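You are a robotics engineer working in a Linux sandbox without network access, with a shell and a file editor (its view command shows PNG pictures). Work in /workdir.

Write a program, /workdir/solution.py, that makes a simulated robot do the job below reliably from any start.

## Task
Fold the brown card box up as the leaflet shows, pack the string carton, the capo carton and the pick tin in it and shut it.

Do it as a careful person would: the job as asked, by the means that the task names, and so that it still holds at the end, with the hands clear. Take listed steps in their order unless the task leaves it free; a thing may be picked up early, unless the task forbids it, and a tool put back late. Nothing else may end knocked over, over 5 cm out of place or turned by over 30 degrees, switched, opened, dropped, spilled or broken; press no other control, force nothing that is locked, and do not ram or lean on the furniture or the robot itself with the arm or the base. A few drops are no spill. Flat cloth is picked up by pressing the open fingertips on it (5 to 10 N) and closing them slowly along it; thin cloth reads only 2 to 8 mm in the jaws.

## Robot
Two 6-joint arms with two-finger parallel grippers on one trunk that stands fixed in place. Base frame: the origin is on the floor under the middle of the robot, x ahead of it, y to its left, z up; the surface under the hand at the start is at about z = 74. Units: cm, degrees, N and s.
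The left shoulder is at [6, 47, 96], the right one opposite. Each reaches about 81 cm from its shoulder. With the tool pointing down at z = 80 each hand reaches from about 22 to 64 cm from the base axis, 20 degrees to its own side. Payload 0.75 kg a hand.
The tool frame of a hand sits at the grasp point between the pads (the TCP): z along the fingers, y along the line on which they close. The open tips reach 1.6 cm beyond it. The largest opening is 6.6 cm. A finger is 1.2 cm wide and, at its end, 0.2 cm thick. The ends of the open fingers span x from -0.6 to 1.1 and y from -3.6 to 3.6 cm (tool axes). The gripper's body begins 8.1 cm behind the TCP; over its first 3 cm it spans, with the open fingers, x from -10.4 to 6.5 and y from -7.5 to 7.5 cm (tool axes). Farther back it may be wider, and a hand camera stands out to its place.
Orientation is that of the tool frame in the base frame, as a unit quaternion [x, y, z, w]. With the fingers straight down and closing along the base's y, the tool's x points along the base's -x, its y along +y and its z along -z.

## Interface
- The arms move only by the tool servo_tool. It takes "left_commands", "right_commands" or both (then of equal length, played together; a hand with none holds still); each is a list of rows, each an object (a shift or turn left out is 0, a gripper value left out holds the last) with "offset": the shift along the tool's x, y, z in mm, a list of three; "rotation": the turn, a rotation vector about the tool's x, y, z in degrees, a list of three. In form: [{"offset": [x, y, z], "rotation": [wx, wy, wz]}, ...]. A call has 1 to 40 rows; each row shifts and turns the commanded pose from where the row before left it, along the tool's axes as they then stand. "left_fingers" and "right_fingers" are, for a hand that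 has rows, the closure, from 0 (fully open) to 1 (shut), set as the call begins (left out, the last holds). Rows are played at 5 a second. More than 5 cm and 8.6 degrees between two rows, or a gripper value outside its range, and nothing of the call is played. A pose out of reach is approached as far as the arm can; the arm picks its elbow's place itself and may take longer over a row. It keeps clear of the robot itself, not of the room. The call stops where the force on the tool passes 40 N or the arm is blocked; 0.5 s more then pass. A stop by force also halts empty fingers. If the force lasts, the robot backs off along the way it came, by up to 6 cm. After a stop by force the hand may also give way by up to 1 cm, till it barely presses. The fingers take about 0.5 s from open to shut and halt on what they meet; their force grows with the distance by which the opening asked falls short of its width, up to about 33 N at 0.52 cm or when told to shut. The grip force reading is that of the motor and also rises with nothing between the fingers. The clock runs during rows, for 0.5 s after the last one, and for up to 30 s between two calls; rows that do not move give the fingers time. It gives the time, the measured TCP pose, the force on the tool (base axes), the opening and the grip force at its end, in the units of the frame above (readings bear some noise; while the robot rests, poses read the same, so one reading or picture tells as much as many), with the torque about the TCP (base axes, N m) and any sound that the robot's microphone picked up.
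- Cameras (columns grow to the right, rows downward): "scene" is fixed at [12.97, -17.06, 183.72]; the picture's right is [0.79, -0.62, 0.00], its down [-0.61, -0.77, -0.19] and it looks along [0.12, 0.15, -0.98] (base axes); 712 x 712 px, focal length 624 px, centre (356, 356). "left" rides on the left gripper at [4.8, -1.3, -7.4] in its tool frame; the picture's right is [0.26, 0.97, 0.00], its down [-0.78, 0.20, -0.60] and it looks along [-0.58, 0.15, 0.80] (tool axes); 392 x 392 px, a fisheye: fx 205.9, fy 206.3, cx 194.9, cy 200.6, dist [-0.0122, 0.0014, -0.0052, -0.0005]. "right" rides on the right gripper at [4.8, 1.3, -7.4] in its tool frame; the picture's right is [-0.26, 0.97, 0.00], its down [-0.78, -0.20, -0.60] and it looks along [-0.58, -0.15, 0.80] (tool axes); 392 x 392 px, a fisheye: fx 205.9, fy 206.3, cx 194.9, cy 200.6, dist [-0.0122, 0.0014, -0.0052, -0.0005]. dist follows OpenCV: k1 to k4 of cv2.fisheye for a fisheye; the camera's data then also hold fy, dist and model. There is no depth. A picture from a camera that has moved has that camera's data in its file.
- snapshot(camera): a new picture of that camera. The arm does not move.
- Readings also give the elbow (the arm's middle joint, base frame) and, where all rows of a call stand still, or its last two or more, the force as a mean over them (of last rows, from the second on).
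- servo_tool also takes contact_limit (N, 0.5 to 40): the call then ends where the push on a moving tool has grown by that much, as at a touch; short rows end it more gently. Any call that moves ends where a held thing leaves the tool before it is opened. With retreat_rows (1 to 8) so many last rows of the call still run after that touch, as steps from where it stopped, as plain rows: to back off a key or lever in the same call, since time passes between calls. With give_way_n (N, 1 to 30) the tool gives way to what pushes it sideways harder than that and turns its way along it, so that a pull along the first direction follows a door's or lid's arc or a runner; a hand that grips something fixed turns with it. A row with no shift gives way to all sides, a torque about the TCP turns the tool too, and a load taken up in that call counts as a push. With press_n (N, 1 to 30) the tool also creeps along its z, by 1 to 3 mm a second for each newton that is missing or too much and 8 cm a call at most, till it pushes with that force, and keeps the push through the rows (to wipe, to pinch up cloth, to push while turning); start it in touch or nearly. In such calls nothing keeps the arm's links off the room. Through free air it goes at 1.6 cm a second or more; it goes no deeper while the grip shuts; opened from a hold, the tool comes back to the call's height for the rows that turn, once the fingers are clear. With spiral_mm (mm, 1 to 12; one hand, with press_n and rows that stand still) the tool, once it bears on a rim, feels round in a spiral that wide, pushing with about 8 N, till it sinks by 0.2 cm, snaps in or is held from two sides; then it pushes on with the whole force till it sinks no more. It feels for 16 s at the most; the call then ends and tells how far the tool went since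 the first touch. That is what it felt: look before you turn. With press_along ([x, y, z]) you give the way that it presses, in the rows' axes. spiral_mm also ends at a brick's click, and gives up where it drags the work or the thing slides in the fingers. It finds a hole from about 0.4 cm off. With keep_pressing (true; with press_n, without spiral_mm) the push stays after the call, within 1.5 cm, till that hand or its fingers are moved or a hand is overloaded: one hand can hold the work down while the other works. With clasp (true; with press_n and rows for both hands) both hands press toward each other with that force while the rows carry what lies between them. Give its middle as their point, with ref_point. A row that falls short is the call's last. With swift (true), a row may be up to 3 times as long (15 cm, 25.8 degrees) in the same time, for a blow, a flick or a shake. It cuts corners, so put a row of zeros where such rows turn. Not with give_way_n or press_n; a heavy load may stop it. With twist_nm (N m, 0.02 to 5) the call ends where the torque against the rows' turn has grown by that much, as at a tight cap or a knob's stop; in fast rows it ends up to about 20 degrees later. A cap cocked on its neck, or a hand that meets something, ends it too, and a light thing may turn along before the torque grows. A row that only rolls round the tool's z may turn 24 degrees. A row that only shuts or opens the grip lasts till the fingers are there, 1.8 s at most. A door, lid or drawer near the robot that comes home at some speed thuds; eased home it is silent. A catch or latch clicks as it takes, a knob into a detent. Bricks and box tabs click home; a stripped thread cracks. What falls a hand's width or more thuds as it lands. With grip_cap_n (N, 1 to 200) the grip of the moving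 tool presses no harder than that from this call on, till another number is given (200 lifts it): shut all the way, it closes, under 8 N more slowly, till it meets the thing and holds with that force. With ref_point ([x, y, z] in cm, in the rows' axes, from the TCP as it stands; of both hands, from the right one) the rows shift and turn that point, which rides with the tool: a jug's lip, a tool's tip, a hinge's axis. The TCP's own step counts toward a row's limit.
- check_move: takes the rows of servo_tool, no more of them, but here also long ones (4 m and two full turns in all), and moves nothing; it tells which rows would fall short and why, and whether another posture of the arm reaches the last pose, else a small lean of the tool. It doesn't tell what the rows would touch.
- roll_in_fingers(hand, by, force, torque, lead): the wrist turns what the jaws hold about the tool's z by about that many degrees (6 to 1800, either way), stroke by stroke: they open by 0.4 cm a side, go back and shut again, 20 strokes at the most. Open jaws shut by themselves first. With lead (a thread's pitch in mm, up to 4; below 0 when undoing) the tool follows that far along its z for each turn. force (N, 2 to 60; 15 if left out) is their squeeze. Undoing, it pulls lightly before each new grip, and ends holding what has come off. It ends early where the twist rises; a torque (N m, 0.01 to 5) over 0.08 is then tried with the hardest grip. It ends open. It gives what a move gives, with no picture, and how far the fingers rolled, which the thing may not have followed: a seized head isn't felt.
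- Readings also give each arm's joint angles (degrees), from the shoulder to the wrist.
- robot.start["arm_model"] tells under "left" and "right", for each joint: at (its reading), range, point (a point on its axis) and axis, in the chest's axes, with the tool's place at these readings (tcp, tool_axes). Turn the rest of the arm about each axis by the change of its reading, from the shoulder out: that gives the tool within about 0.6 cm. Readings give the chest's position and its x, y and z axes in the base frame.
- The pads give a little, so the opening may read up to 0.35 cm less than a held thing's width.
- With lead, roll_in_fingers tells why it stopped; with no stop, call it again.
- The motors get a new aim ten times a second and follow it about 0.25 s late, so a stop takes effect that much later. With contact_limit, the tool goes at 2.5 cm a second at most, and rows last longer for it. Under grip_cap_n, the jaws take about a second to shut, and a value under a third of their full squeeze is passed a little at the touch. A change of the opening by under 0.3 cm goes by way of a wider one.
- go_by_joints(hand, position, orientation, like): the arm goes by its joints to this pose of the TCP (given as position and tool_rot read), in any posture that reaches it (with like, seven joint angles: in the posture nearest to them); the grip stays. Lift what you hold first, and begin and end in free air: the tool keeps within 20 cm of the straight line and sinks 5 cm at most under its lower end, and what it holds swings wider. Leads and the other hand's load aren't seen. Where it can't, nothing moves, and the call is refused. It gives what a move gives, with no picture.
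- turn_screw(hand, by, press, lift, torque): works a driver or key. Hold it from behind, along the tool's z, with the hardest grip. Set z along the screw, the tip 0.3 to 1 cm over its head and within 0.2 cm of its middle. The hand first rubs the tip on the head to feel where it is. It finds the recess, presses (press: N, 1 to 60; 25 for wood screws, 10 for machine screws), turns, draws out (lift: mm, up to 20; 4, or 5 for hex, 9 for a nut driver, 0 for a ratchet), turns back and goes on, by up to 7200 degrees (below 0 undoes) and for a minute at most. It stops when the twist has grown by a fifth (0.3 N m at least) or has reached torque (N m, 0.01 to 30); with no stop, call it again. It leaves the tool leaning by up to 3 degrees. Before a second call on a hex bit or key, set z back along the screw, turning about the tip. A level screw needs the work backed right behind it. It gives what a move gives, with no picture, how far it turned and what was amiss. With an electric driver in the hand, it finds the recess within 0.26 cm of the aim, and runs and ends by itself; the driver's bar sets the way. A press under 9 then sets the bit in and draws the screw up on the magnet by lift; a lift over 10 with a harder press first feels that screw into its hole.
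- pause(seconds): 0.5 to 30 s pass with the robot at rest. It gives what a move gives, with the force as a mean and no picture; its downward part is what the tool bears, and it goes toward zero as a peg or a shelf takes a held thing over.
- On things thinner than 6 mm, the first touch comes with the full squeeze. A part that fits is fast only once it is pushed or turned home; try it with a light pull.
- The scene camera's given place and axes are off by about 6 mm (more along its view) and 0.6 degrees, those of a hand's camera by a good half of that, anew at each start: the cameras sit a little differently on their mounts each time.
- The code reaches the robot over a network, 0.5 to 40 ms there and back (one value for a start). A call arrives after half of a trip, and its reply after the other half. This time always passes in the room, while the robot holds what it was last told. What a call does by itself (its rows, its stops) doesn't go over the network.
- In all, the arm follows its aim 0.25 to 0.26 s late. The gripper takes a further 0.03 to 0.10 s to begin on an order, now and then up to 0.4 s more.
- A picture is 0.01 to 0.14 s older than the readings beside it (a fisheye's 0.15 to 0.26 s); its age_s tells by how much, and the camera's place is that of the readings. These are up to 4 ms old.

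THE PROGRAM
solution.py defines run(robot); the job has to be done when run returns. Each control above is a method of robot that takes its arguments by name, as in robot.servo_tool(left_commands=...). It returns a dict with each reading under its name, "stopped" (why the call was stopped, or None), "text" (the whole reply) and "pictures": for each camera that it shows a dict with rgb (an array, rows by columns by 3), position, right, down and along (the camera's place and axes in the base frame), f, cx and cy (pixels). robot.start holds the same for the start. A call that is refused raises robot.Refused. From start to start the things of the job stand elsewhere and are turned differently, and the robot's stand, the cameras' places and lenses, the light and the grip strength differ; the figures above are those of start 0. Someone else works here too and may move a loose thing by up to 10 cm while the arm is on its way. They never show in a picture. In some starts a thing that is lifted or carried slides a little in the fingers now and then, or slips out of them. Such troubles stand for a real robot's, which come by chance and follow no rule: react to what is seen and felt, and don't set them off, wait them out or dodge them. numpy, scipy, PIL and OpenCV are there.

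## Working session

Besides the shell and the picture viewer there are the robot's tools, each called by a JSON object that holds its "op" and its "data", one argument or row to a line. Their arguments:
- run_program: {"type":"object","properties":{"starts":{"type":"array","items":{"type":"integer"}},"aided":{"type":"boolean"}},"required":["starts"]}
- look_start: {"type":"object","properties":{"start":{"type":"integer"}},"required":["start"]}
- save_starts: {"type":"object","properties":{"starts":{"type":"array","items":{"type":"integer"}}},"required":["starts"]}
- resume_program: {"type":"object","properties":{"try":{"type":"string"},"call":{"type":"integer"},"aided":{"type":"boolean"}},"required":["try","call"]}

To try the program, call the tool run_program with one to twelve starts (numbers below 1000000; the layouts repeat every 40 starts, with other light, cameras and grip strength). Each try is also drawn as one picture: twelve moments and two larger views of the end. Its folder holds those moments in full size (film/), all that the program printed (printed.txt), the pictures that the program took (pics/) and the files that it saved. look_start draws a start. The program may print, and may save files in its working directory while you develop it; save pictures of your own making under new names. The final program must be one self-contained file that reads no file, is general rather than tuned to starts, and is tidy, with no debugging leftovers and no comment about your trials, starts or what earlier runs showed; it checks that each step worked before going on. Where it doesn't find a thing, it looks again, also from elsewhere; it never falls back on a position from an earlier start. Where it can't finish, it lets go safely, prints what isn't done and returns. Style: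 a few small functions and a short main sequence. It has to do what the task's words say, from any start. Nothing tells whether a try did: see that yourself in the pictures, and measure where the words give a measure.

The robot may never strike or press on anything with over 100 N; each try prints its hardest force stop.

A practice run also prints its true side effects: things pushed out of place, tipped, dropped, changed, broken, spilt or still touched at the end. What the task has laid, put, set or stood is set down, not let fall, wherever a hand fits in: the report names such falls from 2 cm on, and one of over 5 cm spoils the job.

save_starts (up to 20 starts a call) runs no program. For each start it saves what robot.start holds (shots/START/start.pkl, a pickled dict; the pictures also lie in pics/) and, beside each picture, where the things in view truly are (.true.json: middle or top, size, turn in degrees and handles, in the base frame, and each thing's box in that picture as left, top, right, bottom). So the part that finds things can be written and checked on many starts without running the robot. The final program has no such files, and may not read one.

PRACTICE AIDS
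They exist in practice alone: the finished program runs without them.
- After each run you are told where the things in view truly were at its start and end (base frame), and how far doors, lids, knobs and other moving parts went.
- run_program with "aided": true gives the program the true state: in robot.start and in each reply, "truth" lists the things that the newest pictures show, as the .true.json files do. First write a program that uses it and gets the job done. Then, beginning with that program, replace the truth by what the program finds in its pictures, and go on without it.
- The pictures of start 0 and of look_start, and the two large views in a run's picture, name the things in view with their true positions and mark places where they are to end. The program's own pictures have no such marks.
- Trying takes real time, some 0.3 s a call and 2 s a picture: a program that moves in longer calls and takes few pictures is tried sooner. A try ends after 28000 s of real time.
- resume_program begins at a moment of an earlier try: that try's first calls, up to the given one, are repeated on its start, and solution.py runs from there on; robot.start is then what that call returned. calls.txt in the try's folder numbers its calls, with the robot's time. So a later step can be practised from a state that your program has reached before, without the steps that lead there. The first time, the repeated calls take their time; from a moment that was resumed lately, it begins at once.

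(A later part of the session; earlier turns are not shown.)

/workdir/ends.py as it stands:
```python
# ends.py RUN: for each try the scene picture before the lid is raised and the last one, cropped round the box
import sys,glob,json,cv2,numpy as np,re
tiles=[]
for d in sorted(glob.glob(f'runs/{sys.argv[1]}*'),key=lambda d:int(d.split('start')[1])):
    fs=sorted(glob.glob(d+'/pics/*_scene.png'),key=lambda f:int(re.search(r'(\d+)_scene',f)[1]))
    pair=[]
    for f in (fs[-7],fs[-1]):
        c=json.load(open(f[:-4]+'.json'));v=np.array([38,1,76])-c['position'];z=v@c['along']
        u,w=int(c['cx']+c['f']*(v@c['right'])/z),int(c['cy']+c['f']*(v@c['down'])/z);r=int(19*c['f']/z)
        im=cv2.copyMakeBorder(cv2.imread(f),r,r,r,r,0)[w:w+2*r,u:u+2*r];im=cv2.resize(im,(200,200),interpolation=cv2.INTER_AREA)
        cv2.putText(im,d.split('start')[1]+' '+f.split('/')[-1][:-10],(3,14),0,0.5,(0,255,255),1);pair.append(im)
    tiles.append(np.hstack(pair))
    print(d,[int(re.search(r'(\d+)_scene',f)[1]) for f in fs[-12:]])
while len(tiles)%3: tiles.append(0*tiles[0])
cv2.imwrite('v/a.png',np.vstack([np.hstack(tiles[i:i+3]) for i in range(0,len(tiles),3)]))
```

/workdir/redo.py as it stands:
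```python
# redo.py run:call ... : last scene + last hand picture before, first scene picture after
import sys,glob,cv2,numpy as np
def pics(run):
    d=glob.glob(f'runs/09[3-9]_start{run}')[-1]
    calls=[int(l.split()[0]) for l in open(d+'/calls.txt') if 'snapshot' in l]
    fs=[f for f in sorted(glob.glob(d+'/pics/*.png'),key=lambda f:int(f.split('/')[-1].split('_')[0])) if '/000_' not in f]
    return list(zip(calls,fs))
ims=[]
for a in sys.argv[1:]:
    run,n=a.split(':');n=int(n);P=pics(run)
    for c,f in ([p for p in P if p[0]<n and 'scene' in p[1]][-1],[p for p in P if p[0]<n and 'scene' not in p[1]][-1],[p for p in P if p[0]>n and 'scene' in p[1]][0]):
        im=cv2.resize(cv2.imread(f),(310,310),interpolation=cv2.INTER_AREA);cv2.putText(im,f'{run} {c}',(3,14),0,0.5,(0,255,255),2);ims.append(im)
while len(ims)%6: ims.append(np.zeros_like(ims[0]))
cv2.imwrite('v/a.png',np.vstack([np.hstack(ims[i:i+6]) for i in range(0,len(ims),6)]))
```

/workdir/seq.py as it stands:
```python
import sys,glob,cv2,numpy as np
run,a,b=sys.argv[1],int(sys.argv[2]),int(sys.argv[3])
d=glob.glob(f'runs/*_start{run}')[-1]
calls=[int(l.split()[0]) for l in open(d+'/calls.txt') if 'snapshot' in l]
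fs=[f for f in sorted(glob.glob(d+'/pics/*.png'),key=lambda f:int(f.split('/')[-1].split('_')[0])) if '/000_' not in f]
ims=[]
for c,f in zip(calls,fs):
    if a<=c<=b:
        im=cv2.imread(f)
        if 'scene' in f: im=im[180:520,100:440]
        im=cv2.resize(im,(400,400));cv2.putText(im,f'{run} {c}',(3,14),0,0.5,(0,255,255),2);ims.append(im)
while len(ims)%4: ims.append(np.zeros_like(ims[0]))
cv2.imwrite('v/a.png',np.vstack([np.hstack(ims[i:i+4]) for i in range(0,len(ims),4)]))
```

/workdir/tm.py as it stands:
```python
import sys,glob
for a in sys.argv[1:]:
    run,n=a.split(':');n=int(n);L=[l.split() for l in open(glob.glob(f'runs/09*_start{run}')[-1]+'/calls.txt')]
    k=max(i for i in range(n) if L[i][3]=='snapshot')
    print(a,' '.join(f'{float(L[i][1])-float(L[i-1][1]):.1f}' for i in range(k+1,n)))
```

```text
truly, at the start (base frame, cm): brown card box middle [42.9, 5.6, 74.1], turned 142.0 degrees; string carton middle [42.5, -31.8, 74.8], turned 144.0 degrees; brown card box inside top [42.8, 5.5, 74.3], turned 142.0 degrees; capo carton middle [33.1, -39.9, 74.8], turned -98.0 degrees; pick tin middle [51.2, 41.5, 74.8], turned -78.0 degrees; brown card box left lid wing middle [37.7, -19.0, 74.1], turned to 0.0 degrees (shut 90.0, open 0.0); brown card box left back ear middle [45.5, -10.8, 74.1], turned to 0.0 degrees (shut 90.0, open 0.0); brown card box right side middle [33.2, 13.3, 74.1], turned to 0.0 degrees (shut 90.0, open 0.0); brown card box right back ear middle [26.2, 4.5, 74.1], turned to 0.0 degrees (shut 90.0, open 0.0); brown card box lid middle [29.1, -11.7, 74.1], turned to 0.0 degrees (shut 90.0, open 0.0); brown card box right front ear middle [40.2, 22.1, 74.1], turned to -0.0 degrees (shut 90.0, open 0.0); brown card box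 back wall middle [35.8, -3.2, 74.1], turned to -0.0 degrees (shut 90.0, open 0.0); brown card box lid flap middle [22.7, -19.8, 74.1], turned to 0.0 degrees (shut 90.0, open 0.0); brown card box front wall middle [49.9, 14.5, 74.1], turned to -0.0 degrees (shut 90.0, open 0.0); brown card box left side middle [52.5, -2.0, 74.1], turned to 0.0 degrees (shut 90.0, open 0.0); brown card box wall top middle [51.8, 16.9, 74.1], turned to -0.0 degrees (shut 90.0, open 0.0)
truly, at the end (base frame, cm): brown card box inside top [38.3, 2.5, 74.3], turned -175.0 degrees; brown card box wall top middle [37.6, 11.0, 79.5], turned to 78.9 degrees (shut 90.0, open 0.0); brown card box front wall middle [37.5, 11.3, 76.8], turned to 89.6 degrees (shut 90.0, open 0.0); brown card box inner wall middle [37.6, 10.6, 77.0], turned to 100.1 degrees (shut 90.0, open 0.0); brown card box lid flap middle [37.6, 10.1, 76.8], turned to 86.0 degrees (shut 90.0, open 0.0); brown card box right back ear middle [32.3, -6.3, 76.8], turned to 89.5 degrees (shut 90.0, open 0.0); brown card box back wall middle [39.1, -6.1, 76.8], turned to 87.7 degrees (shut 90.0, open 0.0); brown card box lid middle [38.4, 1.9, 79.2], turned to 93.8 degrees (shut 90.0, open 0.0); brown card box right side middle [28.7, 1.8, 76.8], turned to 89.7 degrees (shut 90.0, open 0.0); brown card box right lid wing middle [29.2, 1.4, 77.2], turned to 90.2 degrees (shut 90.0, open 0.0); brown card box left side middle [47.9, 3.5, 76.8], turned to 89.7 degrees (shut 90.0, open 0.0)
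truly, parts that move: brown card box left lid wing turns from 90 (shut) to 0 (open) degrees: 0 at the start, 0 to 160 on the way, 92.5 at the end; brown card box left back ear turns from 90 (shut) to 0 (open) degrees: 0 at the start, -27.9 to 151.1 on the way, 89.5 at the end; brown card box right side turns from 90 (shut) to 0 (open) degrees: 0 at the start, 0 to 155.3 on the way, 89.7 at the end; brown card box right back ear turns from 90 (shut) to 0 (open) degrees: 0 at the start, -60 to 155.2 on the way, 89.5 at the end; brown card box lid turns from 90 (shut) to 0 (open) degrees: 0 at the start, -0.2 to 94.5 on the way, 93.8 at the end; brown card box right front ear turns from 90 (shut) to 0 (open) degrees: -0 at the start, -60.1 to 152 on the way, 89.6 at the end; brown card box back wall turns from 90 (shut) to 0 (open) degrees: -0 at the start, -2.3 to 90.6 on the way, 87.7 at the end; brown card box lid flap turns from 90 (shut) to 0 (open) degrees: 0 at the start, 0 to 125.8 on the way, 86 at the end

start 194: the program ran to its end; ended at 1175 s after 606 calls; force stops 0; side effects: none; picture: runs/099_start194/film.png
truly, at the start (base frame, cm): brown card box middle [45.8, 1.0, 74.1], turned 158.0 degrees; string carton middle [44.8, -37.2, 74.8], turned 16.0 degrees; brown card box inside top [45.8, 0.8, 74.3], turned 158.0 degrees; capo carton middle [37.6, -51.5, 74.8], turned 73.0 degrees; pick tin middle [35.6, 36.2, 74.8], turned 34.0 degrees; brown card box right lid wing middle [27.0, -15.6, 74.1], turned to 0.0 degrees (shut 90.0, open 0.0); brown card box lid middle [37.6, -19.5, 74.1], turned to 0.0 degrees (shut 90.0, open 0.0); brown card box right back ear middle [30.2, -4.8, 74.1], turned to 0.0 degrees (shut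 90.0, open 0.0); brown card box lid flap middle [33.7, -29.1, 74.1], turned to 0.0 degrees (shut 90.0, open 0.0); brown card box right side middle [34.4, 5.6, 74.1], turned to 0.0 degrees (shut 90.0, open 0.0); brown card box back wall middle [41.6, -9.5, 74.1], turned to -0.0 degrees (shut 90.0, open 0.0); brown card box left lid wing middle [47.9, -24.0, 74.1], turned to 0.0 degrees (shut 90.0, open 0.0); brown card box right front ear middle [38.6, 16.0, 74.1], turned to -0.0 degrees (shut 90.0, open 0.0); brown card box left back ear middle [53.0, -14.0, 74.1], turned to 0.0 degrees (shut 90.0, open 0.0); brown card box front wall middle [50.1, 11.5, 74.1], turned to -0.0 degrees (shut 90.0, open 0.0); brown card box wall top middle [51.2, 14.3, 74.1], turned to -0.0 degrees (shut 90.0, open 0.0)
truly, at the end (base frame, cm): brown card box middle [37.6, 2.2, 74.1], turned -174.0 degrees; brown card box inside top [37.6, 2.1, 74.3], turned -174.0 degrees; brown card box wall top middle [36.8, 10.5, 79.5], turned to 79.3 degrees (shut 90.0, open 0.0); brown card box front wall middle [36.8, 10.9, 76.8], turned to 89.6 degrees (shut 90.0, open 0.0); brown card box inner wall middle [36.9, 10.2, 77.0], turned to 99.8 degrees (shut 90.0, open 0.0); brown card box lid flap middle [36.9, 9.7, 76.8], turned to 86.1 degrees (shut 90.0, open 0.0); brown card box right back ear middle [31.7, -6.7, 76.8], turned to 89.6 degrees (shut 90.0, open 0.0); brown card box back wall middle [38.5, -6.5, 76.8], turned to 87.7 degrees (shut 90.0, open 0.0); brown card box lid middle [37.7, 1.5, 79.2], turned to 93.7 degrees (shut 90.0, open 0.0); brown card box right side middle [28.0, 1.3, 76.8], turned to 89.6 degrees (shut 90.0, open 0.0); brown card box right lid wing middle [28.5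, 0.9, 77.2], turned to 90.4 degrees (shut 90.0, open 0.0); brown card box left side middle [47.3, 3.2, 76.8], turned to 89.6 degrees (shut 90.0, open 0.0)
truly, parts that move: brown card box right lid wing turns from 90 (shut) to 0 (open) degrees: 0 at the start, 0 to 160.2 on the way, 90.4 at the end; brown card box lid turns from 90 (shut) to 0 (open) degrees: 0 at the start, -0.3 to 93.7 on the way, 93.7 at the end; brown card box right back ear turns from 90 (shut) to 0 (open) degrees: 0 at the start, -51.1 to 155.5 on the way, 89.6 at the end; brown card box lid flap turns from 90 (shut) to 0 (open) degrees: 0 at the start, 0 to 121.4 on the way, 86.1 at the end; brown card box right side turns from 90 (shut) to 0 (open) degrees: 0 at the start, 0 to 152.6 on the way, 89.6 at the end; brown card box back wall turns from 90 (shut) to 0 (open) degrees: -0 at the start, -2.2 to 90.6 on the way, 87.7 at the end; brown card box left lid wing turns from 90 (shut) to 0 (open) degrees: 0 at the start, 0 to 160.1 on the way, 93.5 at the end; brown card box right front ear turns from 90 (shut) to 0 (open) degrees: -0 at the start, -51.1 to 151.8 on the way, 89.6 at the end

start 195: the program ran to its end; ended at 1256 s after 643 calls; force stops 0; side effects: none; picture: runs/099_start195/film.png
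truly, at the start (base frame, cm): brown card box middle [31.6, -0.5, 74.1], turned -180.0 degrees; string carton middle [32.4, -48.0, 74.8], turned -94.0 degrees; brown card box inside top [31.6, -0.7, 74.3], turned -180.0 degrees; capo carton middle [52.2, -35.0, 74.8], turned 79.0 degrees; pick tin middle [48.2, 25.0, 74.8], turned 96.0 degrees; brown card box front wall middle [31.5, 10.8, 74.1], turned to -0.0 degrees (shut 90.0, open 0.0); brown card box wall top middle [31.5, 13.8, 74.1], turned to -0.0 degrees (shut 90.0, open 0.0); brown card box inner wall middle [31.5, 16.7, 74.1], turned to -0.0 degrees (shut 90.0, open 0.0); brown card box left front ear middle [43.8, 10.8, 74.1], turned to -0.0 degrees (shut 90.0, open 0.0); brown card box left side middle [43.9, -0.5, 74.1], turned to 0.0 degrees (shut 90.0, open 0.0); brown card box right front ear middle [19.2, 10.7, 74.1], turned to -0.0 degrees (shut 90.0, open 0.0); brown card box right side middle [19.3, -0.6, 74.1], turned to 0.0 degrees (shut 90.0, open 0.0); brown card box back wall middle [31.6, -11.9, 74.1], turned to -0.0 degrees (shut 90.0, open 0.0); brown card box left back ear middle [43.9, -11.7, 74.1], turned to 0.0 degrees (shut 90.0, open 0.0); brown card box lid middle [31.7, -22.7, 74.1], turned to 0.0 degrees (shut 90.0, open 0.0); brown card box left lid wing middle [42.9, -23.0, 74.1], turned to 0.0 degrees (shut 90.0, open 0.0)
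truly, at the end (base frame, cm): brown card box middle [37.3, 2.5, 74.1], turned -173.0 degrees; brown card box inside top [37.3, 2.3, 74.3], turned -173.0 degrees; brown card box wall top middle [36.3, 10.8, 79.5], turned to 78.1 degrees (shut 90.0, open 0.0); brown card box front wall middle [36.2, 11.1, 76.8], turned to 89.6 degrees (shut 90.0, open 0.0); brown card box inner wall middle [36.3, 10.4, 77.0], turned to 100.9 degrees (shut 90.0, open 0.0); brown card box lid flap middle [36.4, 10.0, 76.8], turned to 86.0 degrees (shut 90.0, open 0.0); brown card box right back ear middle [31.5, -6.5, 76.8], turned to 90.1 degrees (shut 90.0, open 0.0); brown card box back wall middle [38.3, -6.2, 76.8], turned to 87.8 degrees (shut 90.0, open 0.0); brown card box lid middle [37.3, 1.8, 79.2], turned to 93.8 degrees (shut 90.0, open 0.0); brown card box right side middle [27.7, 1.4, 76.8], turned to 89.7 degrees (shut 90.0, open 0.0); brown card box right lid wing middle [28.2, 1.0, 77.2], turned to 90.6 degrees (shut 90.0, open 0.0); brown card box left side middle [46.9, 3.6, 76.8], turned to 89.6 degrees (shut 90.0, open 0.0); leaflet middle [69.7, -20.2, 87.3], turned -99.0 degrees
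truly, parts that move: brown card box front wall turns from 90 (shut) to 0 (open) degrees: -0 at the start, -0.2 to 90.9 on the way, 89.6 at the end; brown card box wall top turns from 90 (shut) to 0 (open) degrees: -0 at the start, -0.9 to 80.7 on the way, 78.1 at the end; brown card box inner wall turns from 90 (shut) to 0 (open) degrees: -0 at the start, -0 to 126 on the way, 100.9 at the end; brown card box left front ear turns from 90 (shut) to 0 (open) degrees: -0 at the start, -55.3 to 150.3 on the way, 89.6 at the end; brown card box left side turns from 90 (shut) to 0 (open) degrees: 0 at the start, 0 to 154.2 on the way, 89.6 at the end; brown card box right front ear turns from 90 (shut) to 0 (open) degrees: -0 at the start, -54.9 to 152.3 on the way, 89.6 at the end; brown card box right side turns from 90 (shut) to 0 (open) degrees: 0 at the start, 0 to 153.7 on the way, 89.7 at the end; brown card box back wall turns from 90 (shut) to 0 (open) degrees: -0 at the start, -2.2 to 90.5 on the way, 87.8 at the end

start 196: the program ran to its end; ended at 1186 s after 617 calls; force stops 0; side effects: none; picture: runs/099_start196/film.png
truly, at the start (base frame, cm): brown card box middle [31.9, 3.0, 74.1], turned -166.0 degrees; string carton middle [59.7, -32.6, 74.8], turned 167.0 degrees; brown card box inside top [32.0, 2.9, 74.3], turned -166.0 degrees; capo carton middle [42.4, -39.0, 74.8], turned 48.0 degrees; pick tin middle [32.0, 32.2, 74.8], turned 147.0 degrees; brown card box lid flap middle [39.7, -28.5, 74.1], turned to 0.0 degrees (shut 90.0, open 0.0); brown card box lid middle [37.3, -18.4, 74.1], turned to 0.0 degrees (shut 90.0, open 0.0); brown card box right lid wing middle [26.4, -21.5, 74.1], turned to 0.0 degrees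 (shut 90.0, open 0.0); brown card box left lid wing middle [48.3, -16.1, 74.1], turned to 0.0 degrees (shut 90.0, open 0.0); brown card box right side middle [20.0, 0.1, 74.1], turned to 0.0 degrees (shut 90.0, open 0.0); brown card box front wall middle [29.2, 14.0, 74.1], turned to -0.0 degrees (shut 90.0, open 0.0); brown card box wall top middle [28.5, 16.9, 74.1], turned to -0.0 degrees (shut 90.0, open 0.0); brown card box right front ear middle [17.3, 11.0, 74.1], turned to -0.0 degrees (shut 90.0, open 0.0); brown card box back wall middle [34.7, -8.0, 74.1], turned to -0.0 degrees (shut 90.0, open 0.0); brown card box inner wall middle [27.8, 19.8, 74.1], turned to -0.0 degrees (shut 90.0, open 0.0); brown card box left side middle [43.9, 6.0, 74.1], turned to 0.0 degrees (shut 90.0, open 0.0)
truly, at the end (base frame, cm): brown card box middle [33.7, 6.9, 74.1], turned 180.0 degrees; brown card box inside top [33.7, 6.7, 74.3], turned 180.0 degrees; brown card box wall top middle [33.7, 15.3, 79.5], turned to 78.0 degrees (shut 90.0, open 0.0); brown card box front wall middle [33.7, 15.6, 76.8], turned to 89.6 degrees (shut 90.0, open 0.0); brown card box inner wall middle [33.7, 14.9, 77.0], turned to 101.0 degrees (shut 90.0, open 0.0); brown card box right front ear middle [27.0, 15.3, 76.8], turned to 89.6 degrees (shut 90.0, open 0.0); brown card box lid flap middle [33.7, 14.4, 77.1], turned to 87.1 degrees (shut 90.0, open 0.0); brown card box lid middle [33.7, 6.2, 79.4], turned to 92.7 degrees (shut 90.0, open 0.0); brown card box right lid wing middle [24.5, 6.6, 77.3], turned to 90.7 degrees (shut 90.0, open 0.0); brown card box right side middle [24.0, 7.0, 76.8], turned to 89.5 degrees (shut 90.0, open 0.0); brown card box left side middle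 [43.3, 6.9, 76.8], turned to 89.5 degrees (shut 90.0, open 0.0); brown card box back wall middle [33.6, -1.9, 76.8], turned to 87.6 degrees (shut 90.0, open 0.0); brown card box right back ear middle [26.9, -1.4, 76.8], turned to 89.5 degrees (shut 90.0, open 0.0)
truly, parts that move: brown card box lid flap turns from 90 (shut) to 0 (open) degrees: 0 at the start, 0 to 126.1 on the way, 87.1 at the end; brown card box lid turns from 90 (shut) to 0 (open) degrees: 0 at the start, -0.8 to 92.7 on the way, 92.7 at the end; brown card box right lid wing turns from 90 (shut) to 0 (open) degrees: 0 at the start, 0 to 160 on the way, 90.7 at the end; brown card box left lid wing turns from 90 (shut) to 0 (open) degrees: 0 at the start, 0 to 164.2 on the way, 92.1 at the end; brown card box right side turns from 90 (shut) to 0 (open) degrees: 0 at the start, 0 to 150.3 on the way, 89.5 at the end; brown card box front wall turns from 90 (shut) to 0 (open) degrees: -0 at the start, -0.7 to 91.1 on the way, 89.6 at the end; brown card box wall top turns from 90 (shut) to 0 (open) degrees: -0 at the start, -0.6 to 80.5 on the way, 78 at the end; brown card box right front ear turns from 90 (shut) to 0 (open) degrees: -0 at the start, -42.3 to 152.5 on the way, 89.6 at the end

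start 197: the program ran to its end; ended at 1159 s after 583 calls; force stops 0; side effects: none; picture: runs/099_start197/film.png
truly, at the start (base frame, cm): brown card box middle [40.6, 8.1, 74.1], turned -177.0 degrees; string carton middle [31.0, -29.7, 74.8], turned -60.0 degrees; brown card box inside top [40.6, 7.9, 74.3], turned -177.0 degrees; capo carton middle [46.9, -39.0, 74.8], turned 175.0 degrees; pick tin middle [56.1, 33.5, 74.8], turned -53.0 degrees; brown card box front wall middle [40.1, 19.4, 74.1], turned to -0.0 degrees (shut 90.0, open 0.0); brown card box wall top middle [40.0, 22.4, 74.1], turned to -0.0 degrees (shut 90.0, open 0.0); brown card box inner wall middle [39.9, 25.3, 74.1], turned to -0.0 degrees (shut 90.0, open 0.0); brown card box right front ear middle [27.8, 18.8, 74.1], turned to -0.0 degrees (shut 90.0, open 0.0); brown card box lid middle [41.6, -14.0, 74.1], turned to 0.0 degrees (shut 90.0, open 0.0); brown card box right side middle [28.3, 7.5, 74.1], turned to 0.0 degrees (shut 90.0, open 0.0); brown card box right lid wing middle [30.4, -14.9, 74.1], turned to 0.0 degrees (shut 90.0, open 0.0); brown card box lid flap middle [42.1, -24.4, 74.1], turned to 0.0 degrees (shut 90.0, open 0.0); brown card box left front ear middle [52.4, 19.9, 74.1], turned to -0.0 degrees (shut 90.0, open 0.0); brown card box left side middle [52.9, 8.6, 74.1], turned to 0.0 degrees (shut 90.0, open 0.0); brown card box back wall middle [41.1, -3.2, 74.1], turned to -0.0 degrees (shut 90.0, open 0.0)
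truly, at the end (base frame, cm): brown card box middle [37.6, 2.5, 74.1], turned -174.0 degrees; brown card box inside top [37.6, 2.4, 74.3], turned -174.0 degrees; brown card box wall top middle [36.7, 10.8, 79.5], turned to 79.2 degrees (shut 90.0, open 0.0); brown card box front wall middle [36.6, 11.2, 76.8], turned to 89.6 degrees (shut 90.0, open 0.0); brown card box inner wall middle [36.7, 10.5, 77.0], turned to 99.9 degrees (shut 90.0, open 0.0); brown card box lid flap middle [36.8, 10.0, 76.8], turned to 86.0 degrees (shut 90.0, open 0.0); brown card box right back ear middle [31.8, -6.5, 76.8], turned to 90.2 degrees (shut 90.0, open 0.0); brown card box back wall middle [38.5, -6.2, 76.8], turned to 87.8 degrees (shut 90.0, open 0.0); brown card box lid middle [37.6, 1.8, 79.2], turned to 93.8 degrees (shut 90.0, open 0.0); brown card box right side middle [28.0, 1.5, 76.8], turned to 89.7 degrees (shut 90.0, open 0.0); brown card box right lid wing middle [28.5, 1.1, 77.1], turned to 90.2 degrees (shut 90.0, open 0.0); brown card box left side middle [47.2, 3.6, 76.8], turned to 89.7 degrees (shut 90.0, open 0.0); leaflet middle [67.2, -16.8, 87.3], turned -97.0 degrees
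truly, parts that move: brown card box front wall turns from 90 (shut) to 0 (open) degrees: -0 at the start, -1.5 to 91 on the way, 89.6 at the end; brown card box wall top turns from 90 (shut) to 0 (open) degrees: -0 at the start, -0.8 to 81.4 on the way, 79.2 at the end; brown card box inner wall turns from 90 (shut) to 0 (open) degrees: -0 at the start, -0 to 125.9 on the way, 99.9 at the end; brown card box right front ear turns from 90 (shut) to 0 (open) degrees: -0 at the start, -48.6 to 151.5 on the way, 89.6 at the end; brown card box lid turns from 90 (shut) to 0 (open) degrees: 0 at the start, -0.8 to 93.8 on the way, 93.8 at the end; brown card box right side turns from 90 (shut) to 0 (open) degrees: 0 at the start, 0 to 151.9 on the way, 89.7 at the end; brown card box right lid wing turns from 90 (shut) to 0 (open) degrees: 0 at the start, 0 to 153.1 on the way, 90.2 at the end; brown card box lid flap turns from 90 (shut) to 0 (open) degrees: 0 at the start, 0 to 121.1 on the way, 86 at the end

start 198: the program ran to its end; ended at 1233 s after 640 calls; force stops 1, the hardest at 43 N; side effects: none; picture: runs/099_start198/film.png
truly, at the start (base frame, cm): brown card box middle [43.3, -4.1, 74.1], turned 160.0 degrees; string carton middle [35.8, -46.1, 74.8], turned 26.0 degrees; brown card box inside top [43.2, -4.2, 74.3], turned 160.0 degrees; capo carton middle [61.1, -33.5, 74.8], turned -148.0 degrees; pick tin middle [55.9, 41.8, 74.8], turned -23.0 degrees; brown card box right front ear middle [35.5, 10.7, 74.1], turned to -0.0 degrees (shut 90.0, open 0.0); brown card box lid middle [35.9, -24.9, 74.1], turned to 0.0 degrees (shut 90.0, open 0.0); brown card box right side middle [31.7, 0.1, 74.1], turned to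 0.0 degrees (shut 90.0, open 0.0); brown card box lid flap middle [32.4, -34.6, 74.1], turned to 0.0 degrees (shut 90.0, open 0.0); brown card box left lid wing middle [46.4, -29.0, 74.1], turned to 0.0 degrees (shut 90.0, open 0.0); brown card box front wall middle [47.1, 6.6, 74.1], turned to -0.0 degrees (shut 90.0, open 0.0); brown card box wall top middle [48.1, 9.4, 74.1], turned to -0.0 degrees (shut 90.0, open 0.0); brown card box right lid wing middle [25.1, -21.4, 74.1], turned to 0.0 degrees (shut 90.0, open 0.0); brown card box back wall middle [39.5, -14.7, 74.1], turned to -0.0 degrees (shut 90.0, open 0.0); brown card box inner wall middle [49.1, 12.2, 74.1], turned to -0.0 degrees (shut 90.0, open 0.0); brown card box left back ear middle [51.1, -18.8, 74.1], turned to 0.0 degrees (shut 90.0, open 0.0)
truly, at the end (base frame, cm): brown card box middle [38.1, 1.3, 74.1], turned -174.0 degrees; brown card box inside top [38.2, 1.2, 74.3], turned -174.0 degrees; brown card box wall top middle [37.2, 9.6, 79.5], turned to 81.0 degrees (shut 90.0, open 0.0); brown card box front wall middle [37.2, 10.0, 76.8], turned to 89.5 degrees (shut 90.0, open 0.0); brown card box inner wall middle [37.3, 9.3, 76.9], turned to 98.2 degrees (shut 90.0, open 0.0); brown card box right back ear middle [32.3, -7.7, 76.8], turned to 90.0 degrees (shut 90.0, open 0.0); brown card box lid flap middle [37.3, 8.8, 76.8], turned to 86.0 degrees (shut 90.0, open 0.0); brown card box back wall middle [39.1, -7.4, 76.8], turned to 87.7 degrees (shut 90.0, open 0.0); brown card box lid middle [38.2, 0.6, 79.2], turned to 93.8 degrees (shut 90.0, open 0.0); brown card box right lid wing middle [29.0, -0.1, 77.2], turned to 90.0 degrees (shut 90.0, open 0.0); brown card box right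 side middle [28.5, 0.3, 76.8], turned to 89.6 degrees (shut 90.0, open 0.0); brown card box left side middle [47.8, 2.4, 76.8], turned to 89.6 degrees (shut 90.0, open 0.0)
truly, parts that move: brown card box right front ear turns from 90 (shut) to 0 (open) degrees: -0 at the start, -27.9 to 151.9 on the way, 89.6 at the end; brown card box lid turns from 90 (shut) to 0 (open) degrees: 0 at the start, -0.5 to 93.8 on the way, 93.8 at the end; brown card box right side turns from 90 (shut) to 0 (open) degrees: 0 at the start, 0 to 146.8 on the way, 89.6 at the end; brown card box lid flap turns from 90 (shut) to 0 (open) degrees: 0 at the start, 0 to 120.9 on the way, 86 at the end; brown card box left lid wing turns from 90 (shut) to 0 (open) degrees: 0 at the start, 0 to 164.4 on the way, 96 at the end; brown card box front wall turns from 90 (shut) to 0 (open) degrees: -0 at the start, -0.7 to 91 on the way, 89.5 at the end; brown card box wall top turns from 90 (shut) to 0 (open) degrees: -0 at the start, -0.4 to 83.2 on the way, 81 at the end; brown card box right lid wing turns from 90 (shut) to 0 (open) degrees: 0 at the start, 0 to 164.6 on the way, 90 at the end

start 199: the program ran to its end; ended at 1206 s after 615 calls; force stops 0; side effects: none; picture: runs/099_start199/film.png
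truly, at the start (base frame, cm): brown card box middle [37.2, 0.0, 74.1], turned -161.0 degrees; string carton middle [24.2, -55.7, 74.8], turned -105.0 degrees; brown card box inside top [37.2, -0.1, 74.3], turned -161.0 degrees; capo carton middle [36.2, -48.0, 74.8], turned 103.0 degrees; pick tin middle [26.6, 26.7, 74.8], turned -103.0 degrees; brown card box lid flap middle [47.9, -30.6, 74.1], turned to 0.0 degrees (shut 90.0, open 0.0); brown card box right lid wing middle [34.0, -24.9, 74.1], turned to 0.0 degrees (shut 90.0, open 0.0); brown card box lid middle [44.5, -20.8, 74.1], turned to 0.0 degrees (shut 90.0, open 0.0); brown card box right side middle [25.6, -4.0, 74.1], turned to 0.0 degrees (shut 90.0, open 0.0); brown card box right front ear middle [21.9, 6.6, 74.1], turned to -0.0 degrees (shut 90.0, open 0.0); brown card box front wall middle [33.4, 10.7, 74.1], turned to -0.0 degrees (shut 90.0, open 0.0); brown card box wall top middle [32.4, 13.6, 74.1], turned to -0.0 degrees (shut 90.0, open 0.0); brown card box right back ear middle [29.3, -14.6, 74.1], turned to 0.0 degrees (shut 90.0, open 0.0); brown card box inner wall middle [31.5, 16.3, 74.1], turned to -0.0 degrees (shut 90.0, open 0.0); brown card box left lid wing middle [55.3, -17.4, 74.1], turned to 0.0 degrees (shut 90.0, open 0.0); brown card box back wall middle [40.9, -10.6, 74.1], turned to -0.0 degrees (shut 90.0, open 0.0)
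truly, at the end (base frame, cm): brown card box middle [37.5, 1.9, 74.1], turned -174.0 degrees; brown card box inside top [37.5, 1.7, 74.3], turned -174.0 degrees; brown card box wall top middle [36.6, 10.2, 79.5], turned to 78.3 degrees (shut 90.0, open 0.0); brown card box front wall middle [36.6, 10.5, 76.8], turned to 89.6 degrees (shut 90.0, open 0.0); brown card box inner wall middle [36.7, 9.8, 77.0], turned to 100.8 degrees (shut 90.0, open 0.0); brown card box lid flap middle [36.7, 9.4, 77.1], turned to 86.9 degrees (shut 90.0, open 0.0); brown card box right back ear middle [31.6, -7.1, 76.8], turned to 89.7 degrees (shut 90.0, open 0.0); brown card box back wall middle [38.4, -6.8, 76.8], turned to 87.7 degrees (shut 90.0, open 0.0); brown card box lid middle [37.6, 1.2, 79.4], turned to 92.9 degrees (shut 90.0, open 0.0); brown card box right lid wing middle [28.4, 0.6, 77.3], turned to 90.6 degrees (shut 90.0, open 0.0); brown card box right side middle [27.9, 0.9, 76.8], turned to 89.5 degrees (shut 90.0, open 0.0); brown card box left side middle [47.1, 2.9, 76.8], turned to 89.5 degrees (shut 90.0, open 0.0)
truly, parts that move: brown card box lid flap turns from 90 (shut) to 0 (open) degrees: 0 at the start, 0 to 119.9 on the way, 86.9 at the end; brown card box right lid wing turns from 90 (shut) to 0 (open) degrees: 0 at the start, 0 to 160.8 on the way, 90.6 at the end; brown card box lid turns from 90 (shut) to 0 (open) degrees: 0 at the start, -1 to 92.9 on the way, 92.9 at the end; brown card box right side turns from 90 (shut) to 0 (open) degrees: 0 at the start, 0 to 148.6 on the way, 89.5 at the end; brown card box right front ear turns from 90 (shut) to 0 (open) degrees: -0 at the start, -35.4 to 151.6 on the way, 89.6 at the end; brown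 card box front wall turns from 90 (shut) to 0 (open) degrees: -0 at the start, -0.4 to 90.9 on the way, 89.6 at the end; brown card box wall top turns from 90 (shut) to 0 (open) degrees: -0 at the start, -0.3 to 80.4 on the way, 78.3 at the end; brown card box right back ear turns from 90 (shut) to 0 (open) degrees: 0 at the start, -35.4 to 155.1 on the way, 89.7 at the end

start 222: the program ran to its end; ended at 1128 s after 568 calls; force stops 0; side effects: none; picture: runs/099_start222/film.png
truly, at the start (base frame, cm): brown card box middle [36.0, -4.5, 74.1], turned 143.0 degrees; string carton middle [40.4, -41.7, 74.8], turned -69.0 degrees; brown card box inside top [35.9, -4.6, 74.3], turned 143.0 degrees; capo carton middle [54.6, -21.8, 74.8], turned 167.0 degrees; pick tin middle [36.2, 32.9, 74.8], turned -113.0 degrees; brown card box left back ear middle [39.1, -20.9, 74.1], turned to 0.0 degrees (shut 90.0, open 0.0); brown card box right front ear middle [33.0, 11.9, 74.1], turned to -0.0 degrees (shut 90.0, open 0.0); brown card box left lid wing middle [31.5, -29.2, 74.1], turned to 0.0 degrees (shut 90.0, open 0.0); brown card box left side middle [45.8, -11.9, 74.1], turned to 0.0 degrees (shut 90.0, open 0.0); brown card box front wall middle [42.8, 4.6, 74.1], turned to -0.0 degrees (shut 90.0, open 0.0); brown card box wall top middle [44.6, 7.0, 74.1], turned to -0.0 degrees (shut 90.0, open 0.0); brown card box back wall middle [29.2, -13.5, 74.1], turned to -0.0 degrees (shut 90.0, open 0.0); brown card box right side middle [26.2, 2.9, 74.1], turned to 0.0 degrees (shut 90.0, open 0.0); brown card box inner wall middle [46.4, 9.3, 74.1], turned to -0.0 degrees (shut 90.0, open 0.0); brown card box lid middle [22.7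, -22.1, 74.1], turned to -0.0 degrees (shut 90.0, open 0.0); brown card box left front ear middle [52.6, -2.9, 74.1], turned to -0.0 degrees (shut 90.0, open 0.0)
truly, at the end (base frame, cm): brown card box middle [37.9, 0.8, 74.1], turned -175.0 degrees; brown card box inside top [37.9, 0.6, 74.3], turned -175.0 degrees; brown card box wall top middle [37.1, 9.1, 79.5], turned to 78.5 degrees (shut 90.0, open 0.0); brown card box front wall middle [37.1, 9.4, 76.8], turned to 89.6 degrees (shut 90.0, open 0.0); brown card box inner wall middle [37.2, 8.7, 77.0], turned to 100.6 degrees (shut 90.0, open 0.0); brown card box lid flap middle [37.2, 8.3, 76.7], turned to 85.9 degrees (shut 90.0, open 0.0); brown card box right back ear middle [32.0, -8.1, 76.8], turned to 90.3 degrees (shut 90.0, open 0.0); brown card box back wall middle [38.7, -7.9, 76.8], turned to 87.8 degrees (shut 90.0, open 0.0); brown card box lid middle [38.0, 0.1, 79.2], turned to 94.0 degrees (shut 90.0, open 0.0); brown card box right lid wing middle [28.8, -0.5, 77.1], turned to 91.1 degrees (shut 90.0, open 0.0); brown card box right side middle [28.3, -0.1, 76.8], turned to 89.7 degrees (shut 90.0, open 0.0); brown card box left side middle [47.5, 1.7, 76.8], turned to 89.7 degrees (shut 90.0, open 0.0)
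truly, parts that move: brown card box left back ear turns from 90 (shut) to 0 (open) degrees: 0 at the start, -25.1 to 154 on the way, 90.1 at the end; brown card box right front ear turns from 90 (shut) to 0 (open) degrees: -0 at the start, -58.6 to 151.8 on the way, 89.6 at the end; brown card box left lid wing turns from 90 (shut) to 0 (open) degrees: 0 at the start, 0 to 169.4 on the way, 93.9 at the end; brown card box left side turns from 90 (shut) to 0 (open) degrees: 0 at the start, 0 to 145.4 on the way, 89.7 at the end; brown card box front wall turns from 90 (shut) to 0 (open) degrees: -0 at the start, -0.3 to 91.1 on the way, 89.6 at the end; brown card box wall top turns from 90 (shut) to 0 (open) degrees: -0 at the start, -1.5 to 81.4 on the way, 78.5 at the end; brown card box back wall turns from 90 (shut) to 0 (open) degrees: -0 at the start, -1.7 to 90.6 on the way, 87.8 at the end; brown card box right side turns from 90 (shut) to 0 (open) degrees: 0 at the start, 0 to 154.8 on the way, 89.7 at the end

start 228: the program ran to its end; ended at 1215 s after 639 calls; force stops 0; side effects: none; picture: runs/099_start228/film.png
truly, at the start (base frame, cm): brown card box middle [37.8, 8.9, 74.1], turned 143.0 degrees; string carton middle [46.0, -31.4, 74.8], turned -127.0 degrees; brown card box inside top [37.7, 8.8, 74.3], turned 143.0 degrees; capo carton middle [50.9, -19.6, 74.8], turned -134.0 degrees; pick tin middle [39.6, 38.3, 74.8], turned 106.0 degrees; brown card box right side middle [27.9, 16.3, 74.1], turned to 0.0 degrees (shut 90.0, open 0.0); brown card box back wall middle [31.0, -0.2, 74.1], turned to -0.0 degrees (shut 90.0, open 0.0); brown card box front wall middle [44.6, 18.0, 74.1], turned to -0.0 degrees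 (shut 90.0, open 0.0); brown card box right back ear middle [21.2, 7.2, 74.1], turned to 0.0 degrees (shut 90.0, open 0.0); brown card box right front ear middle [34.7, 25.3, 74.1], turned to -0.0 degrees (shut 90.0, open 0.0); brown card box left lid wing middle [33.4, -15.8, 74.1], turned to 0.0 degrees (shut 90.0, open 0.0); brown card box wall top middle [46.3, 20.4, 74.1], turned to -0.0 degrees (shut 90.0, open 0.0); brown card box left back ear middle [40.9, -7.5, 74.1], turned to 0.0 degrees (shut 90.0, open 0.0); brown card box lid middle [24.6, -8.8, 74.1], turned to 0.0 degrees (shut 90.0, open 0.0); brown card box left side middle [47.7, 1.6, 74.1], turned to -0.0 degrees (shut 90.0, open 0.0); brown card box inner wall middle [48.1, 22.7, 74.1], turned to -0.0 degrees (shut 90.0, open 0.0)
truly, at the end (base frame, cm): brown card box middle [38.7, 1.5, 74.1], turned -174.0 degrees; brown card box inside top [38.7, 1.4, 74.3], turned -174.0 degrees; brown card box wall top middle [37.8, 9.8, 79.5], turned to 79.0 degrees (shut 90.0, open 0.0); brown card box front wall middle [37.7, 10.2, 76.8], turned to 89.6 degrees (shut 90.0, open 0.0); brown card box inner wall middle [37.8, 9.4, 77.0], turned to 100.1 degrees (shut 90.0, open 0.0); brown card box lid flap middle [37.9, 9.0, 77.2], turned to 87.3 degrees (shut 90.0, open 0.0); brown card box right back ear middle [32.8, -7.5, 76.8], turned to 89.9 degrees (shut 90.0, open 0.0); brown card box back wall middle [39.6, -7.2, 76.8], turned to 87.6 degrees (shut 90.0, open 0.0); brown card box lid middle [38.7, 0.8, 79.4], turned to 92.5 degrees (shut 90.0, open 0.0); brown card box right lid wing middle [29.6, 0.2, 77.4], turned to 90.7 degrees (shut 90.0, open 0.0); brown card box right side middle [29.0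, 0.5, 76.8], turned to 89.6 degrees (shut 90.0, open 0.0); brown card box left side middle [48.3, 2.5, 76.8], turned to 89.5 degrees (shut 90.0, open 0.0)
truly, parts that move: brown card box right side turns from 90 (shut) to 0 (open) degrees: 0 at the start, 0 to 149.7 on the way, 89.6 at the end; brown card box back wall turns from 90 (shut) to 0 (open) degrees: -0 at the start, -1.7 to 90.5 on the way, 87.6 at the end; brown card box front wall turns from 90 (shut) to 0 (open) degrees: -0 at the start, -1 to 90.7 on the way, 89.6 at the end; brown card box right back ear turns from 90 (shut) to 0 (open) degrees: 0 at the start, -39.9 to 155.2 on the way, 89.9 at the end; brown card box right front ear turns from 90 (shut) to 0 (open) degrees: -0 at the start, -40 to 151.5 on the way, 89.6 at the end; brown card box left lid wing turns from 90 (shut) to 0 (open) degrees: 0 at the start, 0 to 161.4 on the way, 94.5 at the end; brown card box wall top turns from 90 (shut) to 0 (open) degrees: -0 at the start, -0.3 to 81.3 on the way, 79 at the end; brown card box left back ear turns from 90 (shut) to 0 (open) degrees: 0 at the start, -30.7 to 153.7 on the way, 89.5 at the end
```

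```bash
cd /workdir && cat runs/099_*/printed.txt | wc -c; python3 ends.py 099 >/dev/null; for d in runs/099_*; do echo -n "$d: "; awk '$4=="go_by_joints" && $1>45 {printf "%s ", $1}' $d/calls.txt; echo; done
```

```text
0
runs/099_start190: 447 448 
runs/099_start191: 
runs/099_start192: 103 105 367 368 468 
runs/099_start193: 98 100 320 322 
runs/099_start194: 
runs/099_start195: 493 494 
runs/099_start196: 428 584 586 
runs/099_start197: 179 418 
runs/099_start198: 141 142 507 509 
runs/099_start199: 
runs/099_start222: 408 
runs/099_start228: 103 105 375 376 
```

View /workdir/v/a.png

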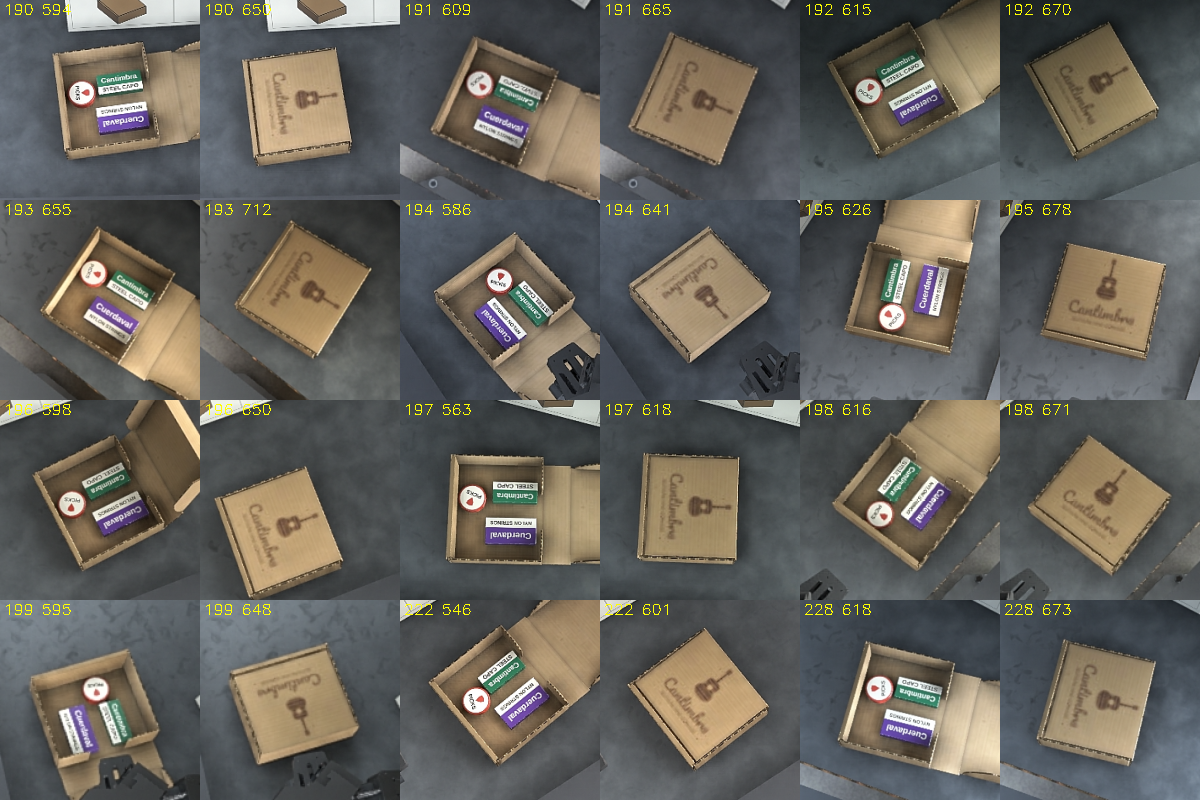

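View /workdir/runs/099_start196/film.png

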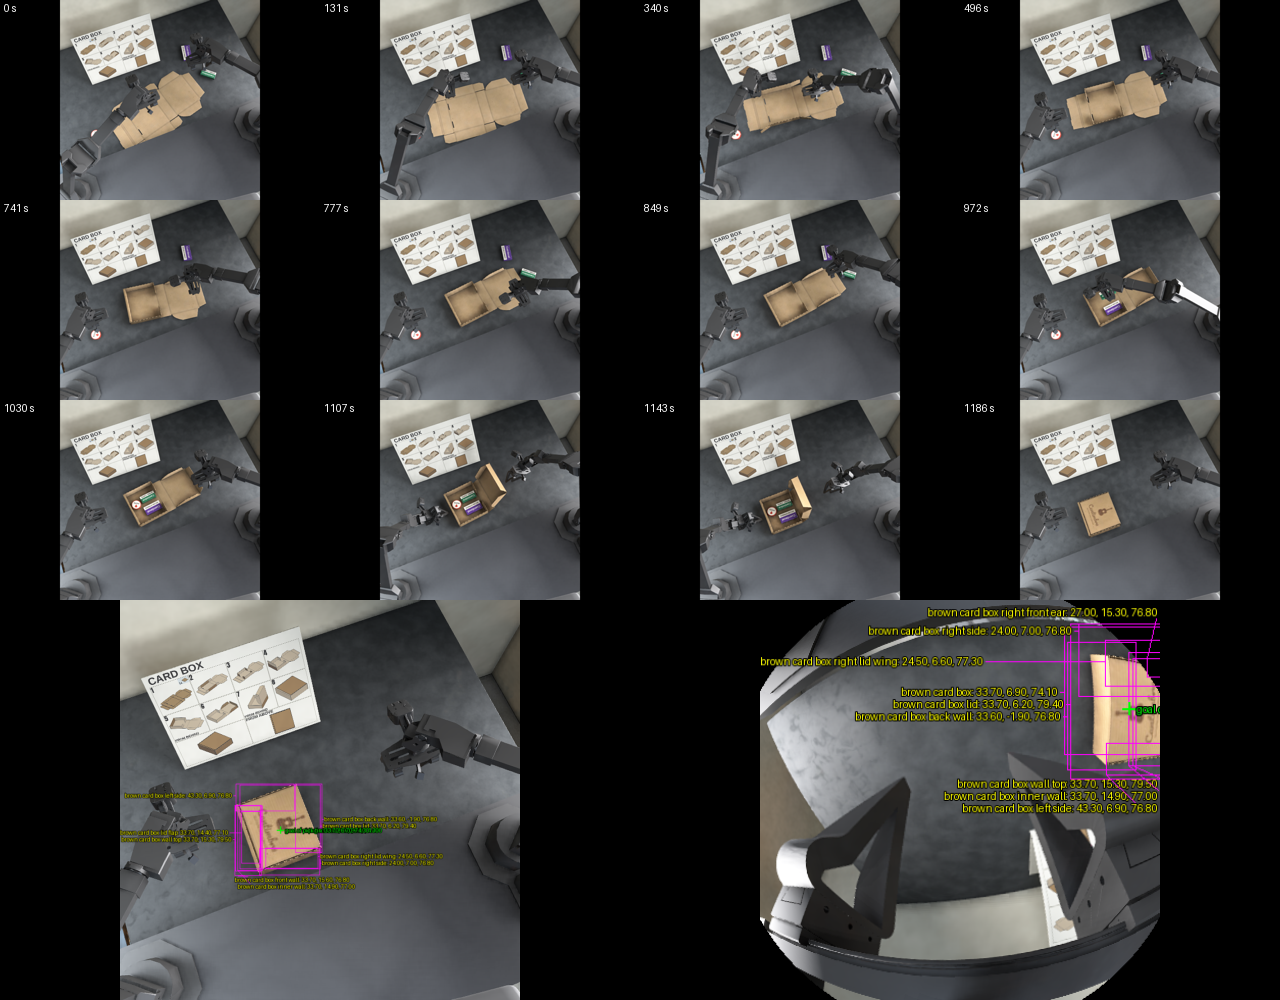

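```bash
cd /workdir && sed -n 556,617p runs/099_start196/calls.txt | awk '{printf "%s:%s:%s  ", $1,$2,substr($4,1,4)}'; echo; sed -n 839,899p src/c_job.py; python3 seq.py 196 555 600; cp v/a.png v/b.png; python3 redo.py 192:103 193:98 193:320 198:507 228:103; python3 tm.py 192:103 193:98 193:320 198:507 228:103
```

```text
556:1069.8:snap  557:1075.4:serv  558:1084.0:serv  559:1089.3:serv  560:1092.1:serv  561:1093.4:serv  562:1094.6:serv  563:1098.8:serv  564:1098.8:snap  565:1098.9:snap  566:1107.1:serv  567:1107.1:snap  568:1107.1:snap  569:1109.4:serv  570:1114.7:serv  571:1115.6:serv  572:1116.5:serv  573:1117.5:serv  574:1119.2:serv  575:1119.2:snap  576:1119.2:snap  577:1121.0:serv  578:1122.3:serv  579:1123.3:serv  580:1124.8:serv  581:1125.9:serv  582:1127.0:serv  583:1130.2:serv  584:1130.9:go_b  585:1134.0:serv  586:1134.8:go_b  587:1134.8:snap  588:1134.8:snap  589:1143.0:serv  590:1143.0:snap  591:1143.0:snap  592:1145.2:serv  593:1150.5:serv  594:1151.4:serv  595:1152.3:serv  596:1153.3:serv  597:1155.0:serv  598:1155.0:snap  599:1155.0:snap  600:1157.8:serv  601:1158.7:serv  602:1159.6:serv  603:1160.5:serv  604:1161.7:serv  605:1162.6:serv  606:1164.9:serv  607:1166.2:serv  608:1168.5:serv  609:1169.7:serv  610:1170.6:serv  611:1171.5:serv  612:1172.4:serv  613:1178.6:serv  614:1180.1:serv  615:1185.8:serv  616:1185.8:snap  617:1185.9:snap  
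def tuck_flap(job):
    """One hand brings the lid down with both fingertips while the other steers the flap in behind the front wall."""
    def over(y, z=7.0, force=0):
        return job.at(0, y, z, 42, finger=-2.8), -force * UP

    def ahead(y, z, force=0):
        return job.at(0, y, z, -55), force * job.box.pose[:3, 1]
    lead, rear = job.lead, job.rear
    job.move({lead: [ahead(-14, 9), ahead(-11, 2.5)], rear: [over(28, 12), over(25, 5.2)]}, jaws={lead: 0, rear: 5.6})
    confirm(job, lead)
    job.move({lead: [ahead(-9, 2.5)]}, pace=1)
    job.move({rear: [over(16, 5.2), over(14), over(7), over(4.5, 7, 1.5)]}, pace=1)
    job.settle(rear)
    job.move({lead: [ahead(-14, 3.5), ahead(-14, 11)]}, wait=0.2)
    job.box.angles.update(back=90, lid=68, flap=58)
    confirm(job, lead)
    for point in ((-9.7, 10.2), (-8.9, 9.3, 1), (-7.8, 8.65, 2), (-6.7, 8.45, 3)):
        job.move({lead: [ahead(*point)]}, pace=1)
    for z, point in ((6.6, (-6.4, 7.4, 3)), (6.2, (-6.7, 6.4, 3))):
        job.move({rear: [over(4.4, z, 5)], lead: [ahead(*point)]}, pace=0.7)
    job.settle(rear, 0.2)
    job.move({lead: [ahead(-11, 8), ahead(-11, 11)]}, pace=1)


def press_lid(job):
    """Presses the tucked lid down, and holds it there a while with the other hand drawn back."""
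    lead, rear = job.lead, job.rear
    job.move({lead: [job.at(0, -6, 11, -35)]}, jaws={lead: 0})
    for z, force in ((7, 1), (6, 2), (5.45, 3), (5.45, 7)):
        job.move({lead: [(job.at(0, -6, z, -35), -force * UP)]}, pace=0.5)
        expect(z > 6.5 or lead.pose[2, 3] < lead.aim[2, 3] + 0.25, "the flap isn't behind the front wall")
    with suppress(Slip):
        job.move({rear: [shifted(rear.aim, job.box.pose[:3, :3] @ [0, 3.6, 2.8])]})
    job.move({rear: [rear.aim]}, wait=5.4)
    job.rise(lead, by=6)


def look_at_lid(job):
    """Measures how far the lid is down. An upright lid has much the outline of a shut one, but it lets the goods show."""
    box = job.box
    covered = not any(shows_in_tray(job, item, arm) for item in job.goods for arm in (None, job.lead))
    if covered or box.angles["back"] > 75:
        box.angles.update(TUCKED[0] if covered else STANDING)
    look(job, job.lead, (TUCKED if covered else []) + LID_STATES)


def shut_lid(job):
    """Shuts the lid with its wings and flap inside the walls."""
    box = job.box
    job.withdraw()
    look_at_lid(job)
    if not lid_stands(box):
        raise_lid(job)
    if box.angles["back"] < 75:
        tuck_flap(job)
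    press_lid(job)
    job.withdraw(wait=3)
    look_at_lid(job)
    expect(box.angles["back"] + box.angles["lid"] > 174, "the lid doesn't stay shut")


192:103 1.9 0.9 1.0 1.1 0.9 2.1 1.5 6.2 0.7 0.9 1.5 1.2 1.1 1.1 0.9 1.3 4.4 0.7
193:98 1.4 0.9 0.9 1.1 4.4 0.9 1.3 1.2 1.1 1.1 0.9 2.0 6.6 0.7
193:320 2.0 1.5 1.0 0.7 1.3 1.6 1.3 1.1 1.2 1.1 0.9 1.3 1.2 1.1 2.5 0.8
198:507 1.4 1.7 0.9 1.3 1.0 1.3 1.1 1.1 1.2 0.7
228:103 2.1 1.4 1.1 1.2 1.1 1.6 1.3 1.1 1.1 1.1 2.9 0.8
```

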